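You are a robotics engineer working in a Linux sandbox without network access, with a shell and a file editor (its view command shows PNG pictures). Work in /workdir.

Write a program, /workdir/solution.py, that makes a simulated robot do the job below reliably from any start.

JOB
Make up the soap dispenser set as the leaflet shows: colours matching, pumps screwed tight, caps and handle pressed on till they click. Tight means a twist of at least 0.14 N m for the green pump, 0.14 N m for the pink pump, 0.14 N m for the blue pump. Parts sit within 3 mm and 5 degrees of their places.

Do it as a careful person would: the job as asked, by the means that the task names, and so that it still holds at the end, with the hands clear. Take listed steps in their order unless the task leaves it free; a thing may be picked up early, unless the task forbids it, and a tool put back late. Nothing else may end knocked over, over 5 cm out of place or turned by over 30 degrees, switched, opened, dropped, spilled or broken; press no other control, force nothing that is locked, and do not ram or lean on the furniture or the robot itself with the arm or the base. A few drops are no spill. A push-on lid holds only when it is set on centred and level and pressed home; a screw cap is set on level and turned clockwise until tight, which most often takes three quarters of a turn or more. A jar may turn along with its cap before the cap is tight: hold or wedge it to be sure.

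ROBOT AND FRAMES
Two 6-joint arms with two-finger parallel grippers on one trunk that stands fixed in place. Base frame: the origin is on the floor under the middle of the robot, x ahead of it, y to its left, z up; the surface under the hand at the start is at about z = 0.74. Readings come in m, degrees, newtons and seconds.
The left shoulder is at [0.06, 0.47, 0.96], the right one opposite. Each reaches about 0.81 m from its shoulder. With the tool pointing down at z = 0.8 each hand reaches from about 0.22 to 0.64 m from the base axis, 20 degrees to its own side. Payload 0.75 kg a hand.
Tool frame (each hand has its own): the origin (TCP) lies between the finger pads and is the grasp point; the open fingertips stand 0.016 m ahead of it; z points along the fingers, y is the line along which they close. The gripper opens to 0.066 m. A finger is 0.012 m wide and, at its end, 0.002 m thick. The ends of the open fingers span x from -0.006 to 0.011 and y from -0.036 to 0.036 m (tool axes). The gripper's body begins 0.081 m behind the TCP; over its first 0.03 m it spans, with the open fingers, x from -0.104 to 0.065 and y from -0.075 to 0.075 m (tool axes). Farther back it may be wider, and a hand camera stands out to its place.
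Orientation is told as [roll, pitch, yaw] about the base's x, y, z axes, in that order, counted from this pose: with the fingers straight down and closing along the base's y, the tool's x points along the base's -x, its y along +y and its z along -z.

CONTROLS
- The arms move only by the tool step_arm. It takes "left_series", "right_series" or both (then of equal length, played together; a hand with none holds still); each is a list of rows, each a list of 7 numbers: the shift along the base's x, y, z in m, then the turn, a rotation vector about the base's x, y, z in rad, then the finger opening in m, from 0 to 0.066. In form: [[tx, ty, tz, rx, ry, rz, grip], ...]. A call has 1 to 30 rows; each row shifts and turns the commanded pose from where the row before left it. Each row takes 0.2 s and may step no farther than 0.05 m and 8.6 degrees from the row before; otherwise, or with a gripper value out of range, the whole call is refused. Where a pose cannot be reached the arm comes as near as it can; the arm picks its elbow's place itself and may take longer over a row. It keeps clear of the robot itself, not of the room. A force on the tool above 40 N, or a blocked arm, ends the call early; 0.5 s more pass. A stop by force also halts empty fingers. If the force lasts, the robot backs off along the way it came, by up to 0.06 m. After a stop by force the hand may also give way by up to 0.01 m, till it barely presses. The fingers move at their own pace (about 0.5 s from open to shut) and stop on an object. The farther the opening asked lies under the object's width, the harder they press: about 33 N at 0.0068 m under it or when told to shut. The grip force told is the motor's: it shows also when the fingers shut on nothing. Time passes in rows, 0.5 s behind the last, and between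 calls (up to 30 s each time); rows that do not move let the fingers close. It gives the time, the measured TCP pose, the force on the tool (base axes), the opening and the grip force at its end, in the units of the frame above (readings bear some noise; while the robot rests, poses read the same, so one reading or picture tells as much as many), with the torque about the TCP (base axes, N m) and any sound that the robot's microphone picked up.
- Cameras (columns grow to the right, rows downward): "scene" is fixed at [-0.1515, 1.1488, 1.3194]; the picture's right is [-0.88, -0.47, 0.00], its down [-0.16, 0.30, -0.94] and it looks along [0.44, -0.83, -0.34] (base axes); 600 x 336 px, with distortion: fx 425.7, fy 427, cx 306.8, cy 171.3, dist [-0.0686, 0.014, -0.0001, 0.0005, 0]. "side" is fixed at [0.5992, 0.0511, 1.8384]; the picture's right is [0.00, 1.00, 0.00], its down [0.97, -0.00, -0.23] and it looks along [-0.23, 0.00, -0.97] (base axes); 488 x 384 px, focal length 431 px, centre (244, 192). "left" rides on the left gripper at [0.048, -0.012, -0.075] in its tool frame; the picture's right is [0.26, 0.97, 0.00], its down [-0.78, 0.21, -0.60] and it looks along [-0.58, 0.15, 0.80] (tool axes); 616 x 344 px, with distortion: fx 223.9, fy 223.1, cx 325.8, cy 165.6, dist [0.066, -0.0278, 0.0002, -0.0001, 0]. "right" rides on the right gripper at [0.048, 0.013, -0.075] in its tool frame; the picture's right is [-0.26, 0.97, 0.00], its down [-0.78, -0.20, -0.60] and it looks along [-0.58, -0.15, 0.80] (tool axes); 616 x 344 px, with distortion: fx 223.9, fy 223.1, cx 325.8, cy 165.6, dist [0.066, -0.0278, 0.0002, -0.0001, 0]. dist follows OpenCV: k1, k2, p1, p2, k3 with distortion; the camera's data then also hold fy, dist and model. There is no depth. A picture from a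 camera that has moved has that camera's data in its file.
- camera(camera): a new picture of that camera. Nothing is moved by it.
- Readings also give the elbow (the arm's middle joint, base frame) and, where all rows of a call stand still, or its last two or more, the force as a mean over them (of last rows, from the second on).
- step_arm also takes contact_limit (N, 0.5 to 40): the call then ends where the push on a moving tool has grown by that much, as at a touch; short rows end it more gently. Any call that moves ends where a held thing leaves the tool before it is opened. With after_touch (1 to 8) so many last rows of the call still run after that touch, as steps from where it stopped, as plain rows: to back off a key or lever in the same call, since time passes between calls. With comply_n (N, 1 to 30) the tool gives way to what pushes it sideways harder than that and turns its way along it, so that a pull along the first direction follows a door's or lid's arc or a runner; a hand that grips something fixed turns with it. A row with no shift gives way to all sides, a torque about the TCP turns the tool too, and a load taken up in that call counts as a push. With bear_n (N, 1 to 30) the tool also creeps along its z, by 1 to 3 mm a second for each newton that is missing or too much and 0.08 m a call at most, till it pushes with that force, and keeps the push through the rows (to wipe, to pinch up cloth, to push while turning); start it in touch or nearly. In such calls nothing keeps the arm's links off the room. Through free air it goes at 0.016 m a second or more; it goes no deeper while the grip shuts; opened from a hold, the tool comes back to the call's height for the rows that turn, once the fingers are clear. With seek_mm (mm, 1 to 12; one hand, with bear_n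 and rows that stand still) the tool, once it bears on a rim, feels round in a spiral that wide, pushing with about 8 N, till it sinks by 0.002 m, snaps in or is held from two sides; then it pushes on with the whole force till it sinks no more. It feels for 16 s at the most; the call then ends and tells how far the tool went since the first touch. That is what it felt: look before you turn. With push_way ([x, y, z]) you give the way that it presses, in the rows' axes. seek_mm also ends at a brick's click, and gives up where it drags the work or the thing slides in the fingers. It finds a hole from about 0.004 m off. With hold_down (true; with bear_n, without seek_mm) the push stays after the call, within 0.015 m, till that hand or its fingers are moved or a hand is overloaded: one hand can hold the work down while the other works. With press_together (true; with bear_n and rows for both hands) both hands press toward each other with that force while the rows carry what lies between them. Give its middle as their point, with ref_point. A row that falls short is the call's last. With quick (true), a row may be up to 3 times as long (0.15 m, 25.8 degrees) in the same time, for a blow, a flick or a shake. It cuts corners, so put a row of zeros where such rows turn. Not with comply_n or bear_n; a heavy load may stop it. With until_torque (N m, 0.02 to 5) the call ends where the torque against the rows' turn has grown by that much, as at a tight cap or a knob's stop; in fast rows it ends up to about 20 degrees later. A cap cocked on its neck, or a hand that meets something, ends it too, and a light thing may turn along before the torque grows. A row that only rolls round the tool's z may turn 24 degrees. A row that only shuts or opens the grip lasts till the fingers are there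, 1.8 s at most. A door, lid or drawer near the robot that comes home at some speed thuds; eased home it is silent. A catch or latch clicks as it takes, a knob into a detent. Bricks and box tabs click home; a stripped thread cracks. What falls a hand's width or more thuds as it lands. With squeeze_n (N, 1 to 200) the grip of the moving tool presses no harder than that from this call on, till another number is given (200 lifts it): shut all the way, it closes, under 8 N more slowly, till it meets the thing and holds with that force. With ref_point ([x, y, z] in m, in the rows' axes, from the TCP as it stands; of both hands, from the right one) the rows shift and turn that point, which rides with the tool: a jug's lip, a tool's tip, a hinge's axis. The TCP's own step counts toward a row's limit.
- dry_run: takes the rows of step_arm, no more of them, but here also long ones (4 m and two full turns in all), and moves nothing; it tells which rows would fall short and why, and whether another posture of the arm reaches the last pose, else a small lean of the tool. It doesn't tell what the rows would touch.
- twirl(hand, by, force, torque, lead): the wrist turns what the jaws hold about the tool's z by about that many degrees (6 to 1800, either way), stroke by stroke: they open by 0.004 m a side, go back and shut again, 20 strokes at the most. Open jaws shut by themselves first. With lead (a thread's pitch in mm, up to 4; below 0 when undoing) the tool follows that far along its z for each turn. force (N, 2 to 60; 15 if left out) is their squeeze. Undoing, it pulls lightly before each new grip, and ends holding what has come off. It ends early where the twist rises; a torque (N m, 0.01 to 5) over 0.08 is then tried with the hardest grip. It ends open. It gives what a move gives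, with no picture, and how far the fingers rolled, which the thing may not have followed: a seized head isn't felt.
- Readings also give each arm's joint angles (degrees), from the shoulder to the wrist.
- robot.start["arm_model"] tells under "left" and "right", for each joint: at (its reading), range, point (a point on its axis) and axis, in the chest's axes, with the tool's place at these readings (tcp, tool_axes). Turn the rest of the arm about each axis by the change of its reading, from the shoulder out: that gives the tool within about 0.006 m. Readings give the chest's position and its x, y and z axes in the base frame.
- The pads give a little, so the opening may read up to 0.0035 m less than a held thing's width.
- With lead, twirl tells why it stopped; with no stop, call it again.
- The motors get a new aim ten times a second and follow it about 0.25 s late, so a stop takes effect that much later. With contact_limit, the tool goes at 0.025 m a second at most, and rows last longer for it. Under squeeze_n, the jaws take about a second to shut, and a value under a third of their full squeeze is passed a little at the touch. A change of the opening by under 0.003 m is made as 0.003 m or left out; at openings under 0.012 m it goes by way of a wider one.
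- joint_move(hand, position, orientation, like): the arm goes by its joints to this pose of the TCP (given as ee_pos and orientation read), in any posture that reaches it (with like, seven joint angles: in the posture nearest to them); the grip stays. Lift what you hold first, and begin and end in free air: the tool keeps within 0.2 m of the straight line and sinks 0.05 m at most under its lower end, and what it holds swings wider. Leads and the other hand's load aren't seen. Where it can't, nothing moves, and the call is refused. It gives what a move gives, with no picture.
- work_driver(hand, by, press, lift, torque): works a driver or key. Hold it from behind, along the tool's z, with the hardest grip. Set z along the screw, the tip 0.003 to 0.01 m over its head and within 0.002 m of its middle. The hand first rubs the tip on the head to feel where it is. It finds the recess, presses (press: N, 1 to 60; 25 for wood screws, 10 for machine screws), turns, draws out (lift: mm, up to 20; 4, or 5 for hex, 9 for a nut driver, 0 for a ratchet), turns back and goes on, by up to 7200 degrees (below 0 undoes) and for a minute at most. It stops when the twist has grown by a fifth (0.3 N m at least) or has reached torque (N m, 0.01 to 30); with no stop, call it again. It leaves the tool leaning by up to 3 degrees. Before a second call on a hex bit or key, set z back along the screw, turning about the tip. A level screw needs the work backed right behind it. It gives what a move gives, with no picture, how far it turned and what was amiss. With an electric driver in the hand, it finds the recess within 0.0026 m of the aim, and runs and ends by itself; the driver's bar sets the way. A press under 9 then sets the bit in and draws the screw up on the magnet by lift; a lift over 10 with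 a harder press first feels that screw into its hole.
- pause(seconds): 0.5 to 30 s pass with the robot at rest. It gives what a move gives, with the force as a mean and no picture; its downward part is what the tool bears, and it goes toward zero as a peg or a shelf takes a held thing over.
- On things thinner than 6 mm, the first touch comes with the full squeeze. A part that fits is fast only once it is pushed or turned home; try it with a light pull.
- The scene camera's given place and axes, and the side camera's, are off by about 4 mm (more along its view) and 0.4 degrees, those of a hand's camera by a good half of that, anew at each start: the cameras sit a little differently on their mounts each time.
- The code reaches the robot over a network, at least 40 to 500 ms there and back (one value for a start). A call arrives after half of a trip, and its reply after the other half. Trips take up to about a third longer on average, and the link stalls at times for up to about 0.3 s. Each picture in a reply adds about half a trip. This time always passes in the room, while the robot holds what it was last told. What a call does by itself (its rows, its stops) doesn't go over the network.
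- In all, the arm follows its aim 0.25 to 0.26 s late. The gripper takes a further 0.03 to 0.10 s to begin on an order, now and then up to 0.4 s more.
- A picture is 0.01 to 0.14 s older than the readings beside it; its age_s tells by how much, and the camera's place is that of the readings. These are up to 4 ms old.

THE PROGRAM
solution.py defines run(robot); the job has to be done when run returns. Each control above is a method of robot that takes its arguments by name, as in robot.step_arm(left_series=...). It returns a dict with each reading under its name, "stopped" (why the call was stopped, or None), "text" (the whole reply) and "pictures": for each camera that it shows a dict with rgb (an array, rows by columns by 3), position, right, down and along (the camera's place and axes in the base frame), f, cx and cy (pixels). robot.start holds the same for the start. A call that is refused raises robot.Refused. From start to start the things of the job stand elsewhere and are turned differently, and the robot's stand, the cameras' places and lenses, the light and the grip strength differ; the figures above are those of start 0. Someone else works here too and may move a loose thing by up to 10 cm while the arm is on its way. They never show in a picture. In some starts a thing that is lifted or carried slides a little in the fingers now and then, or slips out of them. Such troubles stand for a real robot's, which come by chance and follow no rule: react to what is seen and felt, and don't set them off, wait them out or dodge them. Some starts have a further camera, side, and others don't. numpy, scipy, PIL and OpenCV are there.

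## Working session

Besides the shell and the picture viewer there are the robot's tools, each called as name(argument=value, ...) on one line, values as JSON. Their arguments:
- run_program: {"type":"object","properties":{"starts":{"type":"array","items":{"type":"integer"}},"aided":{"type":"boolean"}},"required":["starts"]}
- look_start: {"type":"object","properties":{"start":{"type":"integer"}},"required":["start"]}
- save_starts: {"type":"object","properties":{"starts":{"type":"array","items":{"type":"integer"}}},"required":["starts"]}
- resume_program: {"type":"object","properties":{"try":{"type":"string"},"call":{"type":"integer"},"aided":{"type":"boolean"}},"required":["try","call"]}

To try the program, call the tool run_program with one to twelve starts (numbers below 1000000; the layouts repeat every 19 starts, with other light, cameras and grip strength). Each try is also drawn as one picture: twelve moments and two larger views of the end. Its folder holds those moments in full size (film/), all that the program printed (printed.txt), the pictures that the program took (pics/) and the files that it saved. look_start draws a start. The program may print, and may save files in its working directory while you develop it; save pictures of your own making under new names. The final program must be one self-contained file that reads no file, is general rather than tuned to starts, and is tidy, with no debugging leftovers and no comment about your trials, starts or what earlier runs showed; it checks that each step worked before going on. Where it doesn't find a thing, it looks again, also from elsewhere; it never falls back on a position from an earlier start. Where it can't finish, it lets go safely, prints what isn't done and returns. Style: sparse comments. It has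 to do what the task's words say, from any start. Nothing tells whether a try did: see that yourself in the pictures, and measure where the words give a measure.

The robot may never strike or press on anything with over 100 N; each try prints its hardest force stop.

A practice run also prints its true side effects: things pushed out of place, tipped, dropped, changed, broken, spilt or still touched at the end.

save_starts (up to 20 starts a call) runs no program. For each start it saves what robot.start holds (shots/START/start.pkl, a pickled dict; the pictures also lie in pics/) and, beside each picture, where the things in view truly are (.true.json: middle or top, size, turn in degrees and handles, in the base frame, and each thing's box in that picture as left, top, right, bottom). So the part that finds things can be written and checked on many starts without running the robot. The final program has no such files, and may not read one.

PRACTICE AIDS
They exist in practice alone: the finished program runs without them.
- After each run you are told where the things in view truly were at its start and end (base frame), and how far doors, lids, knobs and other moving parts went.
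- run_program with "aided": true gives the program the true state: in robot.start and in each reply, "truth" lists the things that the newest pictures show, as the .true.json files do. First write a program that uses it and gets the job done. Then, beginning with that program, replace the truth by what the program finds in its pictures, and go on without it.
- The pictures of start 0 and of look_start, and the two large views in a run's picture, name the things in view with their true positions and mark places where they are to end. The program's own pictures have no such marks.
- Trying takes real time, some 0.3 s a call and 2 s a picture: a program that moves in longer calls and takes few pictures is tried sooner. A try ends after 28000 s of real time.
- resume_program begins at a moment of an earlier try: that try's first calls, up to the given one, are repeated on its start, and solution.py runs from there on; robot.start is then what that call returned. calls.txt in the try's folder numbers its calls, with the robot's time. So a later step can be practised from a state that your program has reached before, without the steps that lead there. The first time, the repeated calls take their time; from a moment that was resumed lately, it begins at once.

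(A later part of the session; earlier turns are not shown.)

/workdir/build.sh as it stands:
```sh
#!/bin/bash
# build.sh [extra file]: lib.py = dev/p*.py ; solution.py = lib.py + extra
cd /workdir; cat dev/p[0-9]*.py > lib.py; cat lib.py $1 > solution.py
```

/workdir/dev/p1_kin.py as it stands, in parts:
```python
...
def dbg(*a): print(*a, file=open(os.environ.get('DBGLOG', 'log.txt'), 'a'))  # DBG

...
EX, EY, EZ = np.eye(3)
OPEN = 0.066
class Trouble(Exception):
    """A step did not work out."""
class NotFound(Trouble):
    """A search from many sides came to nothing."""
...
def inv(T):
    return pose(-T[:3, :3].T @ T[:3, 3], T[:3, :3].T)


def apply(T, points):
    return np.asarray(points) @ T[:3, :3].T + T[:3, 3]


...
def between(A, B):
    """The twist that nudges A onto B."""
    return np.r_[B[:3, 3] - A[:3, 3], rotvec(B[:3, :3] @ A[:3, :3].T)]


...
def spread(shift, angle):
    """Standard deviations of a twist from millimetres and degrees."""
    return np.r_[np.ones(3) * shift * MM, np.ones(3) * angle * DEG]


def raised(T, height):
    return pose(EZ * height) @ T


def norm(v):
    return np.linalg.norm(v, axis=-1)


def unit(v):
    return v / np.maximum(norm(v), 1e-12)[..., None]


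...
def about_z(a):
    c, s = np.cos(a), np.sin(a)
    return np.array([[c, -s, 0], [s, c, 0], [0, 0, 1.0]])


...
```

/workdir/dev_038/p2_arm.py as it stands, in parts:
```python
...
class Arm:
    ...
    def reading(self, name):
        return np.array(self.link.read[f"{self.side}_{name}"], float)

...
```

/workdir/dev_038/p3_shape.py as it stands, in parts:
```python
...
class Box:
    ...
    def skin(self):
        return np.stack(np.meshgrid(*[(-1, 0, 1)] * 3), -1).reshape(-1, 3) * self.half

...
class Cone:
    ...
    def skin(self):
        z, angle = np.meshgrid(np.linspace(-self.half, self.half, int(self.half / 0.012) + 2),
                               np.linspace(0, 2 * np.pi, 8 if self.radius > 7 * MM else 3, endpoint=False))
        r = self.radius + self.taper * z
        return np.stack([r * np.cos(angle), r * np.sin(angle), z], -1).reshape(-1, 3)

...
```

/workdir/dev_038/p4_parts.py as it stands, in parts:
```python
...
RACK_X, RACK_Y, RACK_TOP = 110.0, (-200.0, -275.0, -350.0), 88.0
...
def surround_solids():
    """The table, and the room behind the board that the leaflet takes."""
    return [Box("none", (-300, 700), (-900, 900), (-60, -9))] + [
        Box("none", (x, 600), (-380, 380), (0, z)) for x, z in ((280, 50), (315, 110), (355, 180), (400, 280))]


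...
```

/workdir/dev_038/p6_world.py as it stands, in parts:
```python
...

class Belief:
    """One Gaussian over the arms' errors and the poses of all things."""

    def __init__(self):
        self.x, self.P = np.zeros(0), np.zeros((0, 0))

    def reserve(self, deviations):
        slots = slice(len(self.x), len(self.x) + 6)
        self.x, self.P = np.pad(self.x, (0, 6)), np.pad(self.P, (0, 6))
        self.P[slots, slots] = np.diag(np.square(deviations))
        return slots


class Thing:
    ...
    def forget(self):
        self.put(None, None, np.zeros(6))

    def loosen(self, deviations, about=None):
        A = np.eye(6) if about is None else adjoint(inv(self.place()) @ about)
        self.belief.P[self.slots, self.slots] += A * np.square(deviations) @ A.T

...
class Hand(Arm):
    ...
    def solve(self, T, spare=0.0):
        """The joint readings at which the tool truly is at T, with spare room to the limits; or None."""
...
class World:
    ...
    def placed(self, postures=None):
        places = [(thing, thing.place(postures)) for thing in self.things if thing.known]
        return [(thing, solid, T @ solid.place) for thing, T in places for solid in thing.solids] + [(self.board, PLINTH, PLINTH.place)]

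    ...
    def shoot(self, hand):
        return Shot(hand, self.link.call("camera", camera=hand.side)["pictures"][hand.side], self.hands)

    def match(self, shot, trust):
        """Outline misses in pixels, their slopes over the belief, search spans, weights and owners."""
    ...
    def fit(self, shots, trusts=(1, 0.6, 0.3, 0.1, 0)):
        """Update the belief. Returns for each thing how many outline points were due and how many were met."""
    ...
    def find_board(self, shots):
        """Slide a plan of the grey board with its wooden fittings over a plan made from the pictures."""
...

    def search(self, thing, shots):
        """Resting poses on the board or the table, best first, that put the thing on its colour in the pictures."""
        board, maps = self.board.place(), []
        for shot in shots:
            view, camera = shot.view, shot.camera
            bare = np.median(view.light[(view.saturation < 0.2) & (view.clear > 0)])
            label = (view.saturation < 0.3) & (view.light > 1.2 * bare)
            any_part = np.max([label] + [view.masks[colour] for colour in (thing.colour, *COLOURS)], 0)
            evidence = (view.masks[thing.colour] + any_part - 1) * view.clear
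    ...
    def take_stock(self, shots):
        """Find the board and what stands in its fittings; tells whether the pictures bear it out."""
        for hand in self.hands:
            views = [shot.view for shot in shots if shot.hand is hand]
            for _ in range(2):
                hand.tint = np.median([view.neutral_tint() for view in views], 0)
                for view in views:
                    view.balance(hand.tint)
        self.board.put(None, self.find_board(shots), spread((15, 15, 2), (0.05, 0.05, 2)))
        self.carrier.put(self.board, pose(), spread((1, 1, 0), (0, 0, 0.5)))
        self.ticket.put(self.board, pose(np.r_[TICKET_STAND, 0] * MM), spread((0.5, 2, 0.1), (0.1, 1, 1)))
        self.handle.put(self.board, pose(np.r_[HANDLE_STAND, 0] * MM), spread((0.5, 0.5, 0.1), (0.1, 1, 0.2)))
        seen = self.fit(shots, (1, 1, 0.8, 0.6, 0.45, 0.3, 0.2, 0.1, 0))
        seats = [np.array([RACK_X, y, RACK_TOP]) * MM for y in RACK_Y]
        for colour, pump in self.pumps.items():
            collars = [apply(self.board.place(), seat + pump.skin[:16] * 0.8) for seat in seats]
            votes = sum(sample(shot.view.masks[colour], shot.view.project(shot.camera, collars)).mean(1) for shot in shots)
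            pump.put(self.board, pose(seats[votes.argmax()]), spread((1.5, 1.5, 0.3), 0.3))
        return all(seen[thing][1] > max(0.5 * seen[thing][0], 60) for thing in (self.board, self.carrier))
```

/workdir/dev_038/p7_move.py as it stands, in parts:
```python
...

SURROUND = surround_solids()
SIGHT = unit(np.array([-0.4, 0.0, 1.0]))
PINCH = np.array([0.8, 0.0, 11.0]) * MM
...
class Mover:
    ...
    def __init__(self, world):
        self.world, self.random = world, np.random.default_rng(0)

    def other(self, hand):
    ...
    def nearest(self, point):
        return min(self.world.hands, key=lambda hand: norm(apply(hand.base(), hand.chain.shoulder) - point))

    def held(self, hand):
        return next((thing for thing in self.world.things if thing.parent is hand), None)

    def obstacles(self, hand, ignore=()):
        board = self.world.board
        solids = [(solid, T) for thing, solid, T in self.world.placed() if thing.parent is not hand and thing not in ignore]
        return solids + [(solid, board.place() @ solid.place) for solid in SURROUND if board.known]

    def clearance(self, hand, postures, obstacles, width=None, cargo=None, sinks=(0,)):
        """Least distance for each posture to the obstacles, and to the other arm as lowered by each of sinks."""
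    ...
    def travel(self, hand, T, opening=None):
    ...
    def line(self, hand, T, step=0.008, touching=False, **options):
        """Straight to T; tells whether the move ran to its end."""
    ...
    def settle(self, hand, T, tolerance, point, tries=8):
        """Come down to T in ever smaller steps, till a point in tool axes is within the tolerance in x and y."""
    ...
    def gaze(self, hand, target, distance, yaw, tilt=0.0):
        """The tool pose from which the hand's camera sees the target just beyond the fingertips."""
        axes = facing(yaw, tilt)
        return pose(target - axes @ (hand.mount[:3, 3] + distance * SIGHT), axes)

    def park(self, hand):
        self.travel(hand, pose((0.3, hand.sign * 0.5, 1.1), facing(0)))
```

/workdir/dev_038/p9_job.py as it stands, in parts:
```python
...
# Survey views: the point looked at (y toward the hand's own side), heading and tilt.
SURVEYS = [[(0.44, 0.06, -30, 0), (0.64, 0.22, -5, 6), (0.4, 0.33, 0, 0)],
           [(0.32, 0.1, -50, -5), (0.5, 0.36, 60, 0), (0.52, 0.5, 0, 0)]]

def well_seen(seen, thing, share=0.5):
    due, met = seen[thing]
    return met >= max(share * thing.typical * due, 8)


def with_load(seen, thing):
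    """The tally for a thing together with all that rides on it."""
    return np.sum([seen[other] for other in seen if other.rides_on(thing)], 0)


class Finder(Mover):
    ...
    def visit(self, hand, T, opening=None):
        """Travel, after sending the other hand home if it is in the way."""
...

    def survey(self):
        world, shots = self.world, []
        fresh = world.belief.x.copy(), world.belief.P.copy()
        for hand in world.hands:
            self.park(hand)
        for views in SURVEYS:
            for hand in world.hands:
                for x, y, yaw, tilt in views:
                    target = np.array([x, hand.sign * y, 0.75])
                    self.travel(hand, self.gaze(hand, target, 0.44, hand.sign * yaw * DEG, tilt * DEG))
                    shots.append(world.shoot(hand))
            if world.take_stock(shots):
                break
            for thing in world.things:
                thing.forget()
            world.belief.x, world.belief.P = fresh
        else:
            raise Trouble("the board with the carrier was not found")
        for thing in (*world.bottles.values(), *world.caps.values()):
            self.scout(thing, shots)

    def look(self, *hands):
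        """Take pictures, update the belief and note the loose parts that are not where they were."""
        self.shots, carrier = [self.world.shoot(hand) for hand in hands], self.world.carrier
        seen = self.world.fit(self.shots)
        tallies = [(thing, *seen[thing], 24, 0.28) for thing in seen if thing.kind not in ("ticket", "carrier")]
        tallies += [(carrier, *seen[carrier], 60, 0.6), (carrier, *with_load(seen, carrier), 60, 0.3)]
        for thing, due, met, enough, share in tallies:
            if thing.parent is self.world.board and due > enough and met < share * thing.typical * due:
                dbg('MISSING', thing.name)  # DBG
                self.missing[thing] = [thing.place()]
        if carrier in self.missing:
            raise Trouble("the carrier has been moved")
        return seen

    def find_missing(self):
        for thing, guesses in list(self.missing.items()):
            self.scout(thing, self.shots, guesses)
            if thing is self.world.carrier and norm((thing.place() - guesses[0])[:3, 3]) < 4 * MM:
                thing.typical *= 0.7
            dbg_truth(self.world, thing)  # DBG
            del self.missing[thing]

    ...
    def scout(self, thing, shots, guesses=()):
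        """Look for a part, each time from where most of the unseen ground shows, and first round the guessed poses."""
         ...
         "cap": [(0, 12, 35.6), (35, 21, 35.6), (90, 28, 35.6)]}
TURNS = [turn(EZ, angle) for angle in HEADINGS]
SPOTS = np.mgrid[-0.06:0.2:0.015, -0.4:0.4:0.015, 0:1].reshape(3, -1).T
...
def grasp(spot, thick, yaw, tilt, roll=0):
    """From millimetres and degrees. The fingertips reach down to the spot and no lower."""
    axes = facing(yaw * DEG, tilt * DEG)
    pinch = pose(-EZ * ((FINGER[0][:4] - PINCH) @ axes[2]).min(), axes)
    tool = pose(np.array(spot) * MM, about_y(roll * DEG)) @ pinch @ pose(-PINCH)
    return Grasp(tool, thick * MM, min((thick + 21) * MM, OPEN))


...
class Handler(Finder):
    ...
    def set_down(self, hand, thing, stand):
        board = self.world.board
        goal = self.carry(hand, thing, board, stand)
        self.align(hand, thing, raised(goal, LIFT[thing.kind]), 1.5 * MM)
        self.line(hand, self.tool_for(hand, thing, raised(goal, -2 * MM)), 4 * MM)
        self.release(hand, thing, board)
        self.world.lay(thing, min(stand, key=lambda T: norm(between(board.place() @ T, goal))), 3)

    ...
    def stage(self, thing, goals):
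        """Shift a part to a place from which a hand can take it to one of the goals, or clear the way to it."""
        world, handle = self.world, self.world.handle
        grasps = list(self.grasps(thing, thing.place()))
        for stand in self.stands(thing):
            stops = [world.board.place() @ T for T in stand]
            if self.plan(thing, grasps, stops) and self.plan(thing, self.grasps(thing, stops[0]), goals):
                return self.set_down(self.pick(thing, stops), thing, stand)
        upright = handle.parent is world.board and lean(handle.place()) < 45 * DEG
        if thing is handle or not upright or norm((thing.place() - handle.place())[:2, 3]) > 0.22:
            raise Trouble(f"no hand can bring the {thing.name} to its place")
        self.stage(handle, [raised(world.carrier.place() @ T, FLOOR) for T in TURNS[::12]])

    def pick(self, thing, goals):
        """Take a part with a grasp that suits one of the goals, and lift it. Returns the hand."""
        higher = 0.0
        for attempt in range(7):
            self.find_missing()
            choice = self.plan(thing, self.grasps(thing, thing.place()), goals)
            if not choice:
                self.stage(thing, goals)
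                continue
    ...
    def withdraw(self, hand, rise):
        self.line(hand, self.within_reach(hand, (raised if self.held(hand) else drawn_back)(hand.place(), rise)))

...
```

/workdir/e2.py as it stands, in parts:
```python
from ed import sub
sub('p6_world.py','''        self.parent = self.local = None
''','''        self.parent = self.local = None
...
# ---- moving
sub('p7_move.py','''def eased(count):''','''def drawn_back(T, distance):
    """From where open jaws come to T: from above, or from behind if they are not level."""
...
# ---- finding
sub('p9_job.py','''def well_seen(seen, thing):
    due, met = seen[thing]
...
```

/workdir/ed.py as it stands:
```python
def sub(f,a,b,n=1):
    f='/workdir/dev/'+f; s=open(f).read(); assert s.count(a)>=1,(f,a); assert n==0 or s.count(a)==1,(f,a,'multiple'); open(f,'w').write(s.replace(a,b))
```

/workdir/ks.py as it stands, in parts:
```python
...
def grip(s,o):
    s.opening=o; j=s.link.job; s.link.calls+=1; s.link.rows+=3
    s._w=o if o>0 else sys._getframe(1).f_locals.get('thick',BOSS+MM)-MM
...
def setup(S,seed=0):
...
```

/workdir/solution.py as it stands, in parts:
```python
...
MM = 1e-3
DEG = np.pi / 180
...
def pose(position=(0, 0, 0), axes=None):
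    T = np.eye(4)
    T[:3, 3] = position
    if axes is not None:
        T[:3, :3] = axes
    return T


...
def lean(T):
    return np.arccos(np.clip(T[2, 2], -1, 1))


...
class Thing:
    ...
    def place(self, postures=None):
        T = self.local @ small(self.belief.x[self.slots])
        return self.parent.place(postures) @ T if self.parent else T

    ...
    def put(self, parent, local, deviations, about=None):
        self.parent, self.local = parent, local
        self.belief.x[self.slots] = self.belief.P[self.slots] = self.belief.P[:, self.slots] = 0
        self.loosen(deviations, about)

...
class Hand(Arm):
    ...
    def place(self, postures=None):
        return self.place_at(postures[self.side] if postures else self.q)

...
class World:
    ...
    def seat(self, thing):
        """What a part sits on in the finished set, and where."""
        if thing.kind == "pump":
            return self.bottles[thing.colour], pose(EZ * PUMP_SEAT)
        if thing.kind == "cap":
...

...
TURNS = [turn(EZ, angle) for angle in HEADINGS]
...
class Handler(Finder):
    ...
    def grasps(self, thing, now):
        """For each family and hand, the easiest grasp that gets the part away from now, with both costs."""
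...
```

```bash
cd /workdir; ls runs/038_start200; ls runs/038_start200/pics | grep png | head -16 | tr '\n' ' '; sed -n 1,22p runs/038_start200/calls.txt | tr '\n' ';'
```

```text
calls.txt
film
film.png
pics
printed.txt
solution.py
000_left.png 000_right.png 000_scene.png 000_side.png 007_left.png 009_left.png 012_left.png 015_right.png 017_right.png 020_right.png 023_right.png 026_right.png 029_left.png 032_left.png 035_right.png 038_left.png 1 6.0 s step_arm;2 12.3 s step_arm;3 18.2 s step_arm;4 18.5 s camera;5 21.7 s step_arm;6 22.1 s camera;7 26.8 s step_arm;8 27.1 s camera;9 33.2 s step_arm;10 33.6 s camera;11 36.7 s step_arm;12 37.1 s camera;13 41.8 s step_arm;14 42.2 s camera;15 51.2 s step_arm;16 51.6 s camera;17 69.2 s step_arm;18 69.5 s camera;19 85.2 s step_arm;20 85.6 s camera;21 91.9 s step_arm;22 92.3 s camera;
```

View /workdir/runs/038_start200/film.png

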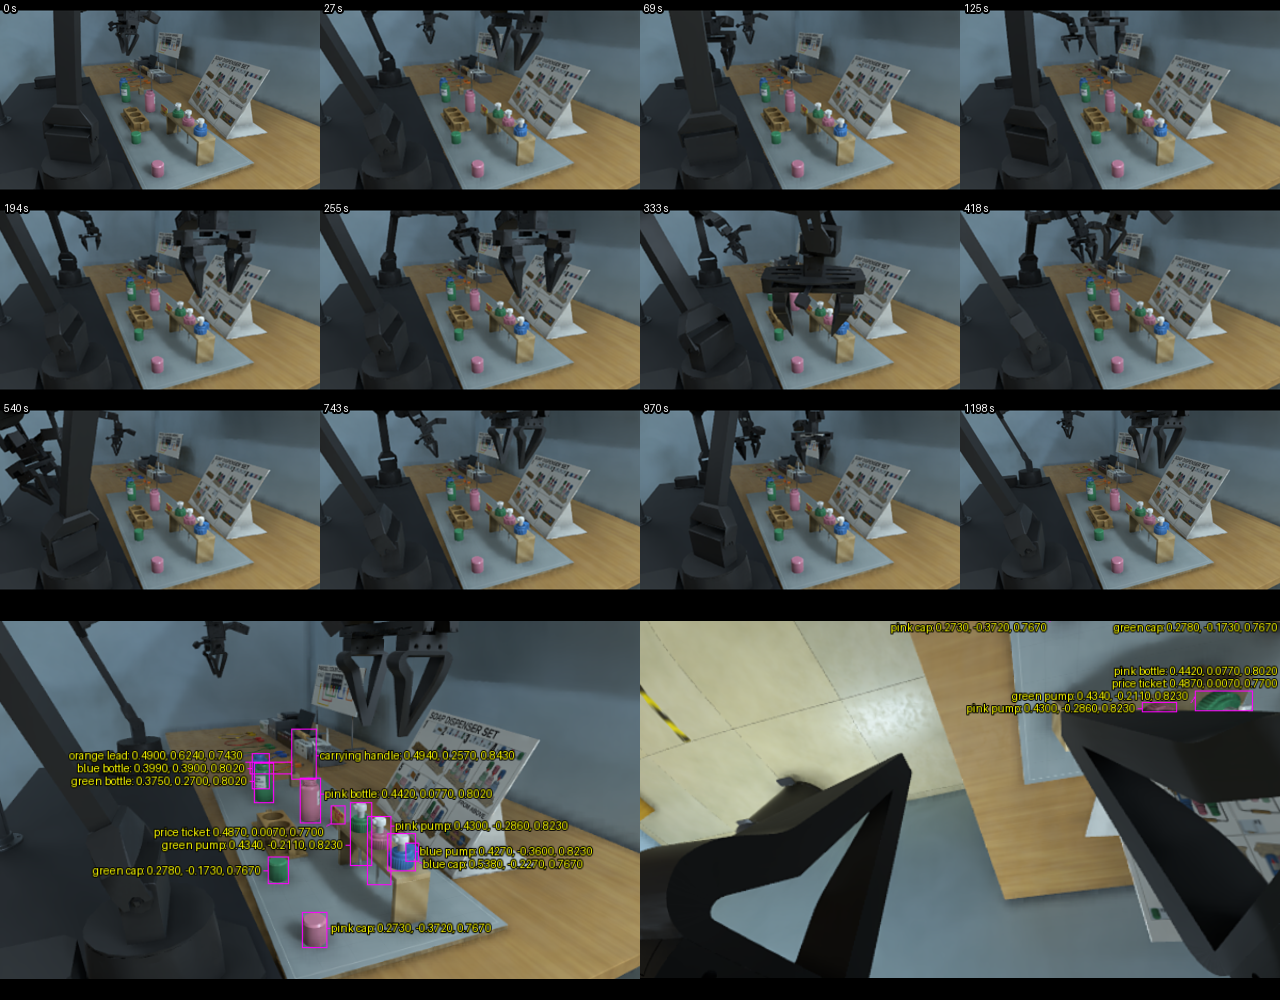

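```bash
cd /workdir && cat t45.py; cat ks.py | head -60; python3 - <<'E'
import glob,re,numpy as np
R=[]
for f in glob.glob('runs/03[026]_*/log.txt'):
    if '032_start85' in f: continue
    last=None
    for l in open(f):
        m=re.match(r'fit (\d+) (\[.*?\]) (?:boar:(\d+)/(\d+))?',l)
        if m and m[1]!=last: last=m[1]; R.append((int(m[3] or 0),int(m[4] or 0)))
R=np.array(R)
for lo,hi in((0,20),(20,40),(40,60),(60,100),(100,200),(200,9999)):
    x=R[(R[:,1]>=lo)&(R[:,1]<hi)]; print(lo,hi,len(x),np.percentile(x[:,0]/np.maximum(x[:,1],1),[0,0.5,2,10,50]).round(2))
E
```

```text
# t45.py kind moved(0/1) n seed: is there a plan for a (moved) part?
from ks import *
kind,moved,n,seed=sys.argv[1],int(sys.argv[2]),int(sys.argv[3]),int(sys.argv[4]); rng=np.random.default_rng(seed); res=[]
for k in range(n):
    S=int(os.environ.get("S",(k+seed*7)%19)); w,job=setup(S,seed*100+k); LOG.clear()
    order=[*w.bottles.values(),*w.pumps.values(),*w.caps.values(),w.ticket,w.handle]
    for th in order:
        if th.kind in kind:
            home=th.local
            for rep in range(3 if moved else 1):
                for _ in range(50*moved):
                    T=pose(about_z(rng.uniform(0,7))[:,0]*rng.uniform(.05,.1))@home; p=apply(w.board.place()@T,th.skin); l=T[:3,3]
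                    if -.085<l[0]<.235 and abs(l[1])<.43 and min(s.distance(apply(inv(U),p)).min() for t,s,U in w.placed() if t is not th and s.stuff!='board')>.01 and not (.055<l[0]<.165 and -.415<l[1]<-.135):
                        th.put(w.board,T,np.zeros(6)); break
                parent,seat=w.seat(th); goals=[parent.place()@seat@T for T in {'handle':TURNS[::12],'ticket':SLANTS}.get(th.kind,TURNS)]
                for job.attempt in range(4):
                    LOG.clear(); c=job.plan(th,job.grasps(th,th.place()),goals)
                    if c: break
                cost=int(LOG[-1].split('tilt')[0].split()[-2]) if c else 999; res.append(cost)
                if cost>110 or job.attempt: print(S,th.name,(th.local[:2,3]/MM).round(),th.place()[:2,3],'attempt',job.attempt,LOG[-1:] ,flush=True)
        th.put(*w.seat(th),np.zeros(6))
res=np.array(res); print(len(res),'none',(res==999).sum(),'>110',(res>110).sum())
# kinematic dry run of the whole job: ks.py starts...
import os; os.environ['DBGLOG']='/tmp/ks%d.txt'%os.getpid()
import inspect, sys, json, time, pickle
import lib
from lib import *
LOG=[]
lib.dbg=lambda *a: LOG.append(' '.join(map(str,a)))
lib.dbg_truth=lambda *a: None
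lib.dbg_rel=lambda *a: ''
class FLink:
    def __init__(s,st): s.read=dict(st); s.clicks=0; s.calls=0; s.rows=0; s.pics=0
realq=Arm.q.fget
Arm.q=property(lambda s: s.__dict__.setdefault('_q',None) if s.__dict__.get('_q') is not None else realq(s))
Arm.width=property(lambda s: s.__dict__.get('_w',OPEN))
def follow(s,path,touching=False,force=(0,0,0),rest=1,opening=None,**o):
    path=list(path) or [s.q]
    job=s.link.job; th=job.held(s)
    if s.opening>0: s._w=s.opening
    if job.world.board.known:
        fine=np.vstack([np.linspace(a,b,3)[1:] for a,b in zip([s.q]+list(path),path)])
        ign=[job.cur]+[sys._getframe(k).f_locals.get('thing') for k in (1,2,3,4) if k<len(inspect.stack(0))]
        c=job.clearance(s,fine,job.obstacles(s,ign)).min()
        if c<1*MM:
            who=[t.name for t in job.world.things if t.known and t is not job.cur and job.clearance(s,fine,[(so,T) for tt,so,T in job.world.placed() if tt is t],sinks=()).min()<1*MM]
            who+=[s.side[0]]+[sys._getframe(k).f_code.co_name for k in (1,2)]
            job.near[(job.cur.name,tuple(who))]=min(job.near.get((job.cur.name,tuple(who)),9),round(c/MM,1))
    if opening: s.opening=s._w=opening
    s._q=np.array(path[-1]); s.goal=s._q; s.link.calls+=1; s.link.rows+=len(path)+rest
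    s.link.read['stopped']='torque' if 'until_torque' in o else None
    if force[2]<-8 and job.cur.kind in('cap','handle'): s.link.clicks+=1
    return True
Arm.follow=follow
def grip(s,o):
    s.opening=o; j=s.link.job; s.link.calls+=1; s.link.rows+=3
    s._w=o if o>0 else sys._getframe(1).f_locals.get('thick',BOSS+MM)-MM
Arm.grip=grip
class Seen(dict):
    def __missing__(s,k): return (50,50)
def look(s,*h): s.world.link.pics+=len(h); return Seen()
Finder.look=look
World.shoot=lambda *a:None
def bf(s,t,sh,starts,*a): t.put(t.parent,starts[0],np.zeros(6)); return Seen()
World.best_fit=bf
_ft=Job.fit_ticket
def ft(s,t):
    _ft(s,t); h=s.nearest(t.place()[:3,3])
    for p in POKES: s.poke_ticket(h,*p); s.see_ticket(h,t)
Job.fit_ticket=ft
def face(s,h,p):
    for side in (h.sign,-h.sign):
        T = pose(p.place()[:3, 3] + EZ * 0.07, facing(-side*45*DEG)) @ pose(EX * 0.06 - PINCH)
        s.visit(h, s.within_reach(h, T), OPEN)
    s.visit(h, s.over_boss(h, p, -STROKE/2, 0.042), 0.05); s.turn_pump(h,p,-STROKE/2,3,0); s.leave_boss(h,.044)
    s.visit(h, s.within_reach(h, T), OPEN)
Job.face_label=face
def setup(S,seed=0):
    st=pickle.load(open(f'shots/{S}/start.pkl','rb')); link=FLink(st); w=World(link); job=Job(w); link.job=job; job.cur=w.board; job.near={}
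    tr={}
    for c,s in itertools.product(('left','right','scene','side'),(S%19,S%19+19)):
        tr.update({t['name']:t for t in json.load(open(f'shots/{s}/pics/000_{c}.true.json'))['things']})
0 20 35 [0.   0.   0.   0.   0.88]
20 40 44 [0.38 0.39 0.4  0.43 0.75]
40 60 42 [0.09 0.18 0.45 0.68 0.86]
60 100 223 [0.45 0.51 0.55 0.71 0.89]
100 200 1186 [0.11 0.42 0.49 0.63 0.8 ]
200 9999 456 [0.52 0.54 0.63 0.73 0.82]
```

```bash
cd /workdir && cat > t56.py <<'E'
# t56.py S...: plans for a cap under the rack
from ks import *
for S in map(int,sys.argv[1:]):
    w,job=setup(S,0)
    for th in [*w.bottles.values(),*w.pumps.values(),w.caps['green'],w.caps['blue']]: th.put(*w.seat(th),np.zeros(6))
    th=w.caps['pink']; parent,seat=w.seat(th); goals=[parent.place()@seat@T for T in TURNS]; print(S,w.board.place()[:2,3])
    for y in (-200,-275,-350):
        row=[]
        for x in range(80,161,10):
            th.put(w.board,pose((x*MM,y*MM,0)),np.zeros(6)); s='  - '
            for job.attempt in range(2):
                g=next(iter(job.grasps(th,th.place())),None)
                if g: s='%3d%s'%(180-lean(g[3].tool)/DEG,g[2].side[0]); break
            row.append(s)
        print('  ',y,*row,flush=True)
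E
export OMP_NUM_THREADS=1 OPENBLAS_NUM_THREADS=1; ./build.sh; cp final_038.py solution.py; (timeout 550 python3 t56.py 5 4 14 > /tmp/a.txt 2>&1 & timeout 550 python3 t56.py 6 9 17 > /tmp/b.txt 2>&1; wait); cat /tmp/a.txt /tmp/b.txt
```

```text
5 [ 0.31 -0.12]
   -200   -    -    -    -    -    -    -    -   21r
   -275   -    -    -    -    -    -    -    -   21r
   -350   -    -    -    -    -    -    -    -   21r
4 [0.31 0.08]
   -200   -    -    -    -    -    -    -    -   21r
   -275   -    -    -    -    -    -    -    -   21r
   -350   -    -    -    -    -    -    -    -   21r
14 [0.36 0.03]
   -200   -    -    -    -    -    -    -    -    - 
   -275   -    -    -    -    -    -    -    -   21r
   -350   -    -    -    -    -    -    -    -   21r
6 [ 0.41 -0.12]
   -200   -    -    -    -    -    -    -    -    - 
   -275   -    -    -    -    -    -    -    -    - 
   -350   -    -    -    -    -    -    -    -    - 
9 [ 0.41 -0.02]
   -200   -    -    -    -    -    -    -    -    - 
   -275   -    -    -    -    -    -    -    -    - 
   -350   -    -    -    -    -    -    -    -    - 
17 [0.41 0.08]
   -200   -    -    -    -    -    -    -    -    - 
   -275   -    -    -    -    -    -    -    -    - 
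   -350   -    -    -    -    -    -    -    -    - 
```

```bash
cd /workdir && cat > t57.py <<'E'
# t57.py S...: level approach to a cap under the rack
from ks import *
for S in map(int,sys.argv[1:]):
    w,job=setup(S,0); hand=w.hands[1]
    for th in [*w.bottles.values(),*w.pumps.values(),w.caps['green'],w.caps['blue']]: th.put(*w.seat(th),np.zeros(6))
    th=w.caps['pink']; print(S,w.board.place()[:2,3],hand.chain.low/DEG,hand.chain.high/DEG)
    for y in (-195,-275,-355):
        row=[]
        for x in (80,110,130,140,150,160):
            th.put(w.board,pose((x*MM,y*MM,0)),np.zeros(6)); now=th.place(); around=job.obstacles(hand,[th]); best=(-99,0,0,0)
            for yaw,tilt,h in itertools.product([*range(-60,61,10),*range(120,241,15)],(10,20,30,40,48,54,58,61,64,67),(8,14,20,26)):
                T=now@pose(about_z(yaw*DEG)[:,0]*-5*MM)@grasp((0,0,h),35.6,yaw,tilt).tool; back=-unit(T[:3,2]*(1,1,0))
                qs=[hand.solve(pose(back*d)@T,2*DEG) for d in (0,.03,.06,.1)[:4 if abs(yaw)<90 else 2]]
                if any(q is None for q in qs) or np.abs(np.diff(qs,axis=0)).max()>40*DEG: continue
                best=max(best,(round(min(job.clearance(hand,qs,around,.05,sinks=()).min()/MM,12)),yaw,tilt,h))
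            row.append('%3d(%4d,%2d,%2d)'%best)
        print('  ',y,*row,flush=True)
E
export OMP_NUM_THREADS=1 OPENBLAS_NUM_THREADS=1; (timeout 550 python3 t57.py 5 4 14 > /tmp/a.txt 2>&1 & timeout 550 python3 t57.py 6 9 17 > /tmp/b.txt 2>&1; wait); cat /tmp/a.txt /tmp/b.txt
```

```text
5 [ 0.31 -0.12] [-175. -104.    2. -175. -105. -175.] [175.  70. 161. 175. 126. 175.]
   -195   2(   0,20,26)  -2( 150,54,14)  -1( 165,40,26)   6( 165,40,26)  12( 180,20,26)  12( 180,20,26)
   -275   8( -20,40,14)   4( 180,48,14)   8( 180,40,26)  12( 180,30,20)  12( 180,30,26)  12( 180,20,26)
   -355   3( 135,67,20)  -2( 225,30,14)  -1( 210,48,26)   6( 195,40,26)  12( 195,30,14)  12( 195,20,26)
4 [0.31 0.08] [-175. -104.    2. -175. -105. -175.] [175.  70. 161. 175. 126. 175.]
   -195   8(  20,40,14)  -2( 150,30,14)  -2( 165,20,14)   1( 135,54,26)   3( 180,10,26)  12( 180,10,26)
   -275  12(  10,40,26)   0(   0,48,20)   4( 180,30, 8)   3( 180,20,26)  12( 180,20,26)  12( 195,20,26)
   -355   8( -20,40,14)  -2( 225,30,14)  -2( 240,30,14)   2( 195,30,14)  12( 195,30,14)  12( 195,20,26)
14 [0.36 0.03] [-175. -104.    2. -175. -105. -175.] [175.  70. 161. 175. 126. 175.]
   -195   9(  20,48,26)  -2( 150,30,14)  -2( 150,20,14)  -1( 165,10, 8)  -1( 165,10,20)   1( 135,30,20)
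   -275  12(  10,48,26)  10(   0,54,14)   4(   0,61,14)   4(   0,61, 8)   3( 180,10,26)  12( 180,10,26)
   -355  11( -30,54,14)   0( -30,67,14)  -2( 240,30,14)   2( 180,20,26)  12( 180,20,26)  12( 180,20,26)
6 [ 0.41 -0.12] [-175. -104.    2. -175. -105. -175.] [175.  70. 161. 175. 126. 175.]
   -195   5(  10,40,26)  -2( 150,30,14)  -2( 150,20,14)  -1( 165,10, 8)   3( 180,10,26)   0( 135,20,20)
   -275  12(   0,40,26)   6( -20,61, 8)   0( -20,64, 8)   0( -20,67,14)  -1( 210,10, 8)   4( 165,10,26)
   -355  12( -30,58,20)  -1( -30,58,26)  -2( 240,30,14)   2(  40,67,20)   0(  40,67,20)   5( 165,10,26)
9 [ 0.41 -0.02] [-175. -104.    2. -175. -105. -175.] [175.  70. 161. 175. 126. 175.]
   -195   9(  20,48,26)  -1(  20,61,20)  -2( 135,20,14)  -1( 150,10, 8)  -2( 120,30,14)  -1( 135,10, 8)
   -275  12(  10,54,26)  12(   0,67,26)   6(   0,64,14)   4(   0,61, 8)   3( 180,10,26)   4( 165,10,26)
   -355  12( -30,67,26)   0( -30,67,14)  -2( 240,30,14)   0(  40,61,26)  -1( 210,10, 8)   5( 165,10,26)
17 [0.41 0.08] [-175. -104.    2. -175. -105. -175.] [175.  70. 161. 175. 126. 175.]
   -195  10(  30,54,20)  -1(  20,67,26)  -2( 120,20,14)  -2(  20,67,14)  -3(  60,20,26)  -3(  60,20,26)
   -275  12(  20,48,20)  12(   0,67,26)   6(   0,64,14)   4(   0,61, 8)   0(  10,64, 8)   0(   0,67,14)
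   -355  12( -30,67,26)   0( -30,67,14)  -2(  60,64,26)   0(  40,61,26)  -1(  40,64,20)  -2( 150,10,26)
```

```bash
cd /workdir && cat > e3.py <<'E'
from ed import sub
# --- board moved
sub('p7_move.py','''        board = self.world.board
        solids = [(solid, T) for thing, solid, T in self.world.placed() if thing.parent is not hand and thing not in ignore]
        return solids + [(solid, board.place() @ solid.place) for solid in SURROUND if board.known]
''','''        solids = [(solid, T) for thing, solid, T in self.world.placed() if thing.parent is not hand and thing not in ignore]
        return solids + self.surround
''')
sub('p7_move.py','''        self.world, self.random = world, np.random.default_rng(0)
''','''        self.world, self.random, self.surround = world, np.random.default_rng(0), []
''')
sub('p7_move.py','''SURROUND = surround_solids()
''','')
sub('p9_job.py','''    def survey(self):
        world, shots = self.world, []
        fresh = world.belief.x.copy(), world.belief.P.copy()
        for hand in world.hands:
            self.park(hand)
        for views in SURVEYS:
            for hand in world.hands:
                for x, y, yaw, tilt in views:
                    target = np.array([x, hand.sign * y, 0.75])
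                    self.travel(hand, self.gaze(hand, target, 0.44, hand.sign * yaw * DEG, tilt * DEG))
                    shots.append(world.shoot(hand))
            if world.take_stock(shots):
                break
            for thing in world.things:
                thing.forget()
            world.belief.x, world.belief.P = fresh
        else:
            raise Trouble("the board with the carrier was not found")
        for thing in (*world.bottles.values(), *world.caps.values()):
            self.scout(thing, shots)
''','''    def overview(self, views):
        """Pictures of the whole board from the free hands."""
        shots = []
        for hand, (x, y, yaw, tilt) in itertools.product(self.world.hands, views):
            if not self.held(hand):
                with suppress(Trouble):
                    self.visit(hand, self.gaze(hand, np.array([x, hand.sign * y, 0.75]), 0.44, hand.sign * yaw * DEG, tilt * DEG), OPEN)
                    shots.append(self.world.shoot(hand))
        if not shots:
            raise Trouble("no hand gets a view of the board")
        return shots

    def survey(self):
        world = self.world
        fresh = world.belief.x.copy(), world.belief.P.copy()
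        for hand in world.hands:
            self.park(hand)
        for count in (3, 3, 6, 6):
            self.shots = self.overview(VIEWS[:count])
            if world.take_stock(self.shots):
                break
            for thing in world.things:
                thing.forget()
            world.belief.x, world.belief.P = map(np.copy, fresh)
        else:
            raise NotFound("the board with the carrier was not found")
        self.surround = [(solid, world.board.place() @ solid.place) for solid in surround_solids()]
        for thing in (*world.bottles.values(), *world.caps.values()):
            self.scout(thing, self.shots)

    def check_board(self):
        """The board may have been shifted with all that is on it."""
        world, before = self.world, self.world.board.place()
        for _ in range(3):
            shots = self.overview(VIEWS[:3])
            if world.shows_board(shots):
                break
            if world.refind_board(shots):
                shift = world.board.place() @ inv(before)
                dbg('BOARD MOVED', between(before, world.board.place()) / spread(1, 1))  # DBG
                self.missing, self.shots = {thing: [shift @ T for T in guesses] for thing, guesses in self.missing.items()}, shots
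                self.missing.pop(world.carrier, None)
                break
        else:
            raise NotFound("the board was not found")
        self.missing.pop(world.board, None)
''')
sub('p9_job.py','''SURVEYS = [[(0.44, 0.06, -30, 0), (0.64, 0.22, -5, 6), (0.4, 0.33, 0, 0)],
           [(0.32, 0.1, -50, -5), (0.5, 0.36, 60, 0), (0.52, 0.5, 0, 0)]]''','''VIEWS = [(0.44, 0.06, -30, 0), (0.64, 0.22, -5, 6), (0.4, 0.33, 0, 0), (0.32, 0.1, -50, -5), (0.5, 0.36, 60, 0), (0.52, 0.5, 0, 0)]''')
sub('p9_job.py','''        self.shots, carrier = [self.world.shoot(hand) for hand in hands], self.world.carrier
        seen = self.world.fit(self.shots)
''','''        world, board, carrier = self.world, self.world.board, self.world.carrier
        self.shots, kept = [world.shoot(hand) for hand in hands], (world.belief.x, world.belief.P)
        seen = world.fit(self.shots)
        due, met = with_load(seen, board)
        if seen[board][0] > 60 and met < 0.3 * due:
            dbg('MISSING board')  # DBG
            (world.belief.x, world.belief.P), self.missing[board] = kept, []
            raise Trouble("the board has been moved")
''')
sub('p9_job.py','''if thing.parent is self.world.board and due > enough''','''if thing.parent is board and due > enough''')
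sub('p9_job.py','''    def find_missing(self):
''','''    def find_missing(self):
        if self.missing:
            self.check_board()
''')
sub('p6_world.py','''    def search(self, thing, shots):''','''    def shows_board(self, shots):
        """Whether each of the pictures shows the board where it is believed to be."""
        matches = [self.match(shot, 0.3) for shot in shots]
        found = [weight[owners == self.things.index(self.board)] > 0 for *_, weight, owners in matches]
        dbg('shows_board', [(len(points), round(float(points.mean()), 2)) for points in found])  # DBG
        return all(points.sum() > 0.5 * len(points) - 10 for points in found)

    def refind_board(self, shots):
        """Find the board anew; if that fails, the belief stays as it was."""
        belief, board = self.belief, self.board
        kept, height = (board.local, belief.x.copy(), belief.P.copy()), board.place()[2, 3]
        T = self.find_board(shots)
        board.put(None, raised(T, height - T[2, 3]), spread((15, 15, 0.3), (0.05, 0.05, 2)))
        self.fit(shots, SLOWLY)
        if self.shows_board(shots):
            return True
        board.local, belief.x, belief.P = kept
        return False

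    def search(self, thing, shots):''')
sub('p6_world.py','''(1, 1, 0.8, 0.6, 0.45, 0.3, 0.2, 0.1, 0))''','''SLOWLY)''')
sub('p6_world.py','''class Belief:''','''SLOWLY = (1, 1, 0.8, 0.6, 0.45, 0.3, 0.2, 0.1, 0)  # how a fit from afar narrows its search for edges


class Belief:''')
sub('p6_world.py','''        return all(seen[thing][1] > max(0.5 * seen[thing][0], 60) for thing in (self.board, self.carrier))''',
'''        return self.shows_board(shots) and all(met > max(0.5 * due, 60) for due, met in (seen[self.board], seen[self.carrier]))''')
# --- cap under the rack
sub('p9_job.py','''        upright = handle.parent is world.board''','''        if thing.kind == "cap" and lean(thing.place()) < 20 * DEG and (drag := self.plan_drag(thing)):
            return self.drag(thing, *drag)
        upright = handle.parent is world.board''')
sub('p9_job.py','''    def pick(self, thing, goals):''','''    def plan_drag(self, cap):
        """For a cap under or close by the rack: a hand, a grasp just short of its middle and a level way out; or None."""
        spot, options = cap.place()[:3, 3], []
        hand, foot = self.nearest(spot), pose(spot)
        around = self.obstacles(hand, [cap])

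        def openness(way):
            points = apply(inv(self.world.board.place()), spot + way + np.outer((20, RACK_TOP), EZ * MM))
            return min(self.room(cap, points).min(), 0.04) * (points[0, 0] < 0.225)

        holds = itertools.product(range(0, 360, 6), (0, 10, 20, 30, 40, 48, 54, 58, 61, 64, 67), (8, 14, 20, 26), (2, 7))
        tools = [(short * MM, grasp(about_z(yaw * DEG) @ (-short, 0, height), 0, yaw, tilt).tool) for yaw, tilt, height, short in holds]
        tools = [(short, G, q) for short, G in tools if (q := hand.solve(foot @ G, 2 * DEG)) is not None]
        merits = [min(self.clearance(hand, [q], around, DRAG_OPENING, sinks=())[0], 6 * MM) - 0.3 * short for short, _, q in tools]
        ways = [T[:3, 0] * far for T in TURNS for far in (0.035, 0.06, 0.085, 0.11)]
        ways = [(way, openness(way)) for way in ways if openness(way) > max(openness(0) + 8 * MM, 0.024)]
        for index, (way, gain) in itertools.product(np.argsort(merits)[-60:], ways):
            short, G, _ = tools[index]
            postures = [hand.solve(pose(way * share) @ foot @ G, 2 * DEG) for share in np.linspace(0, 1, 7)]
            if all(q is not None for q in postures) and np.abs(np.diff(postures, axis=0)).max() < 25 * DEG:
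                room = self.clearance(hand, postures, around, DRAG_OPENING, apply(inv(G), cap.skin[cap.skin[:, 2] > 0.01]), ()).min()
                if room > -MM:
                    options.append((min(room, 6 * MM) - 0.3 * short + 0.1 * gain - 0.005 * norm(way), hand, G, way))
        if options: o = max(options, key=lambda option: option[0]); dbg('drag', round(o[0] / MM, 1), 'tilt', round(180 - lean(o[2]) / DEG), o[3] / MM)  # DBG
        return max(options, key=lambda option: option[0])[1:] if options else None

    def drag(self, cap, hand, G, way):
        self.visit(hand, pose(cap.place()[:3, 3] + way) @ G, DRAG_OPENING)
        cap.loosen(spread((1.5, 1.5, 0), 0))
        if well_seen(self.look(hand), cap):
            T = pose(cap.place()[:3, 3]) @ G
            for share in (1, 0.5, 0):
                self.settle(hand, pose(way * share) @ T, 1.5 * MM, PINCH, 4)
            hand.grip(0)
            dbg('dragging', hand.width, hand.reading('wrist_force'))  # DBG
            self.line(hand, pose(way + EZ * MM) @ T, 4 * MM)
            hand.grip(0.058)
            self.withdraw(hand, 0.04)
        self.missing[cap], self.shots = [pose(way) @ cap.place(), cap.place()], []

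    def pick(self, thing, goals):''')
sub('p9_job.py','''TURNS = [turn''','''DRAG_OPENING = 0.047
TURNS = [turn''')
E
python3 e3.py; sed -n 60,90p ks.py
```

```text
        tr.update({t['name']:t for t in json.load(open(f'shots/{s}/pics/000_{c}.true.json'))['things']})
    for h in w.hands: job.park(h)
    rng=np.random.default_rng(S+seed); w.belief.x[:36]=rng.normal(0,1,36)*np.sqrt(np.diag(w.belief.P)[:36])
    o=np.r_[tr['bottle carrier']['centre'][:2],.749]+[.006,0,0]; z=np.zeros(6)
    w.board.put(None,pose(o),z); w.carrier.put(w.board,pose(),z)
    w.ticket.put(w.board,pose(np.r_[TICKET_STAND,0]*MM),z); w.handle.put(w.board,pose(np.r_[HANDLE_STAND,0]*MM),z)
    for t in w.things[4:]:
        u=tr[t.name]; c=np.array(u['centre'])-o
        if u['tilt']>45: T=pose(c)@turn(EZ,(u['yaw']+float(os.environ.get('LY',0)))*DEG)@turn(EY,90*DEG)@pose(-EZ*.053)
        else: T=pose((c[0],c[1],RACK_TOP*MM*(t.kind=='pump')))
        t.put(w.board,T,z)
    return w,job
if __name__=='__main__':
  for S in map(int,sys.argv[1:]):
    LOG.clear(); t0=time.process_time(); w,job=setup(S)
    steps=([(job.fit_bottle,b) for b in w.bottles.values()]+[(job.fit_pump,p) for p in w.pumps.values()]+[(job.fit_cap,c) for c in w.caps.values()]+[(job.fit_ticket,w.ticket),(job.fit_handle,w.handle)])
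    out=[]
    for f,t in steps:
        job.cur=t; n=len(LOG)
        try: job.persist(f,t)
        except Trouble as e:
            out.append(f'FAIL {t.name} {e}'); t.put(*w.seat(t),np.zeros(6))
        pl=[l.split() for l in LOG[n:] if l.startswith('plan')]; tb={l.split(' ',2)[2] for l in LOG[n:] if l.startswith('TROUBLE')}
        if pl:
            p=pl[-1]; i=p.index('tilt'); out.append(f"{t.kind[0]}:{p[i-2]}{p[i-1][0]}{p[i+1]}"+(f'x{len(pl)}' if len(pl)>1 else '')+(str(tb) if tb else ''))
    print(S,w.board.place()[:2,3],' '.join(out),'| calls',w.link.calls,'rows',w.link.rows,'pics',w.link.pics,'cpu %.0f'%(time.process_time()-t0),job.near or '',flush=True)
    open(f'/tmp/ks_{S}.txt','w').write('\n'.join(LOG))
```

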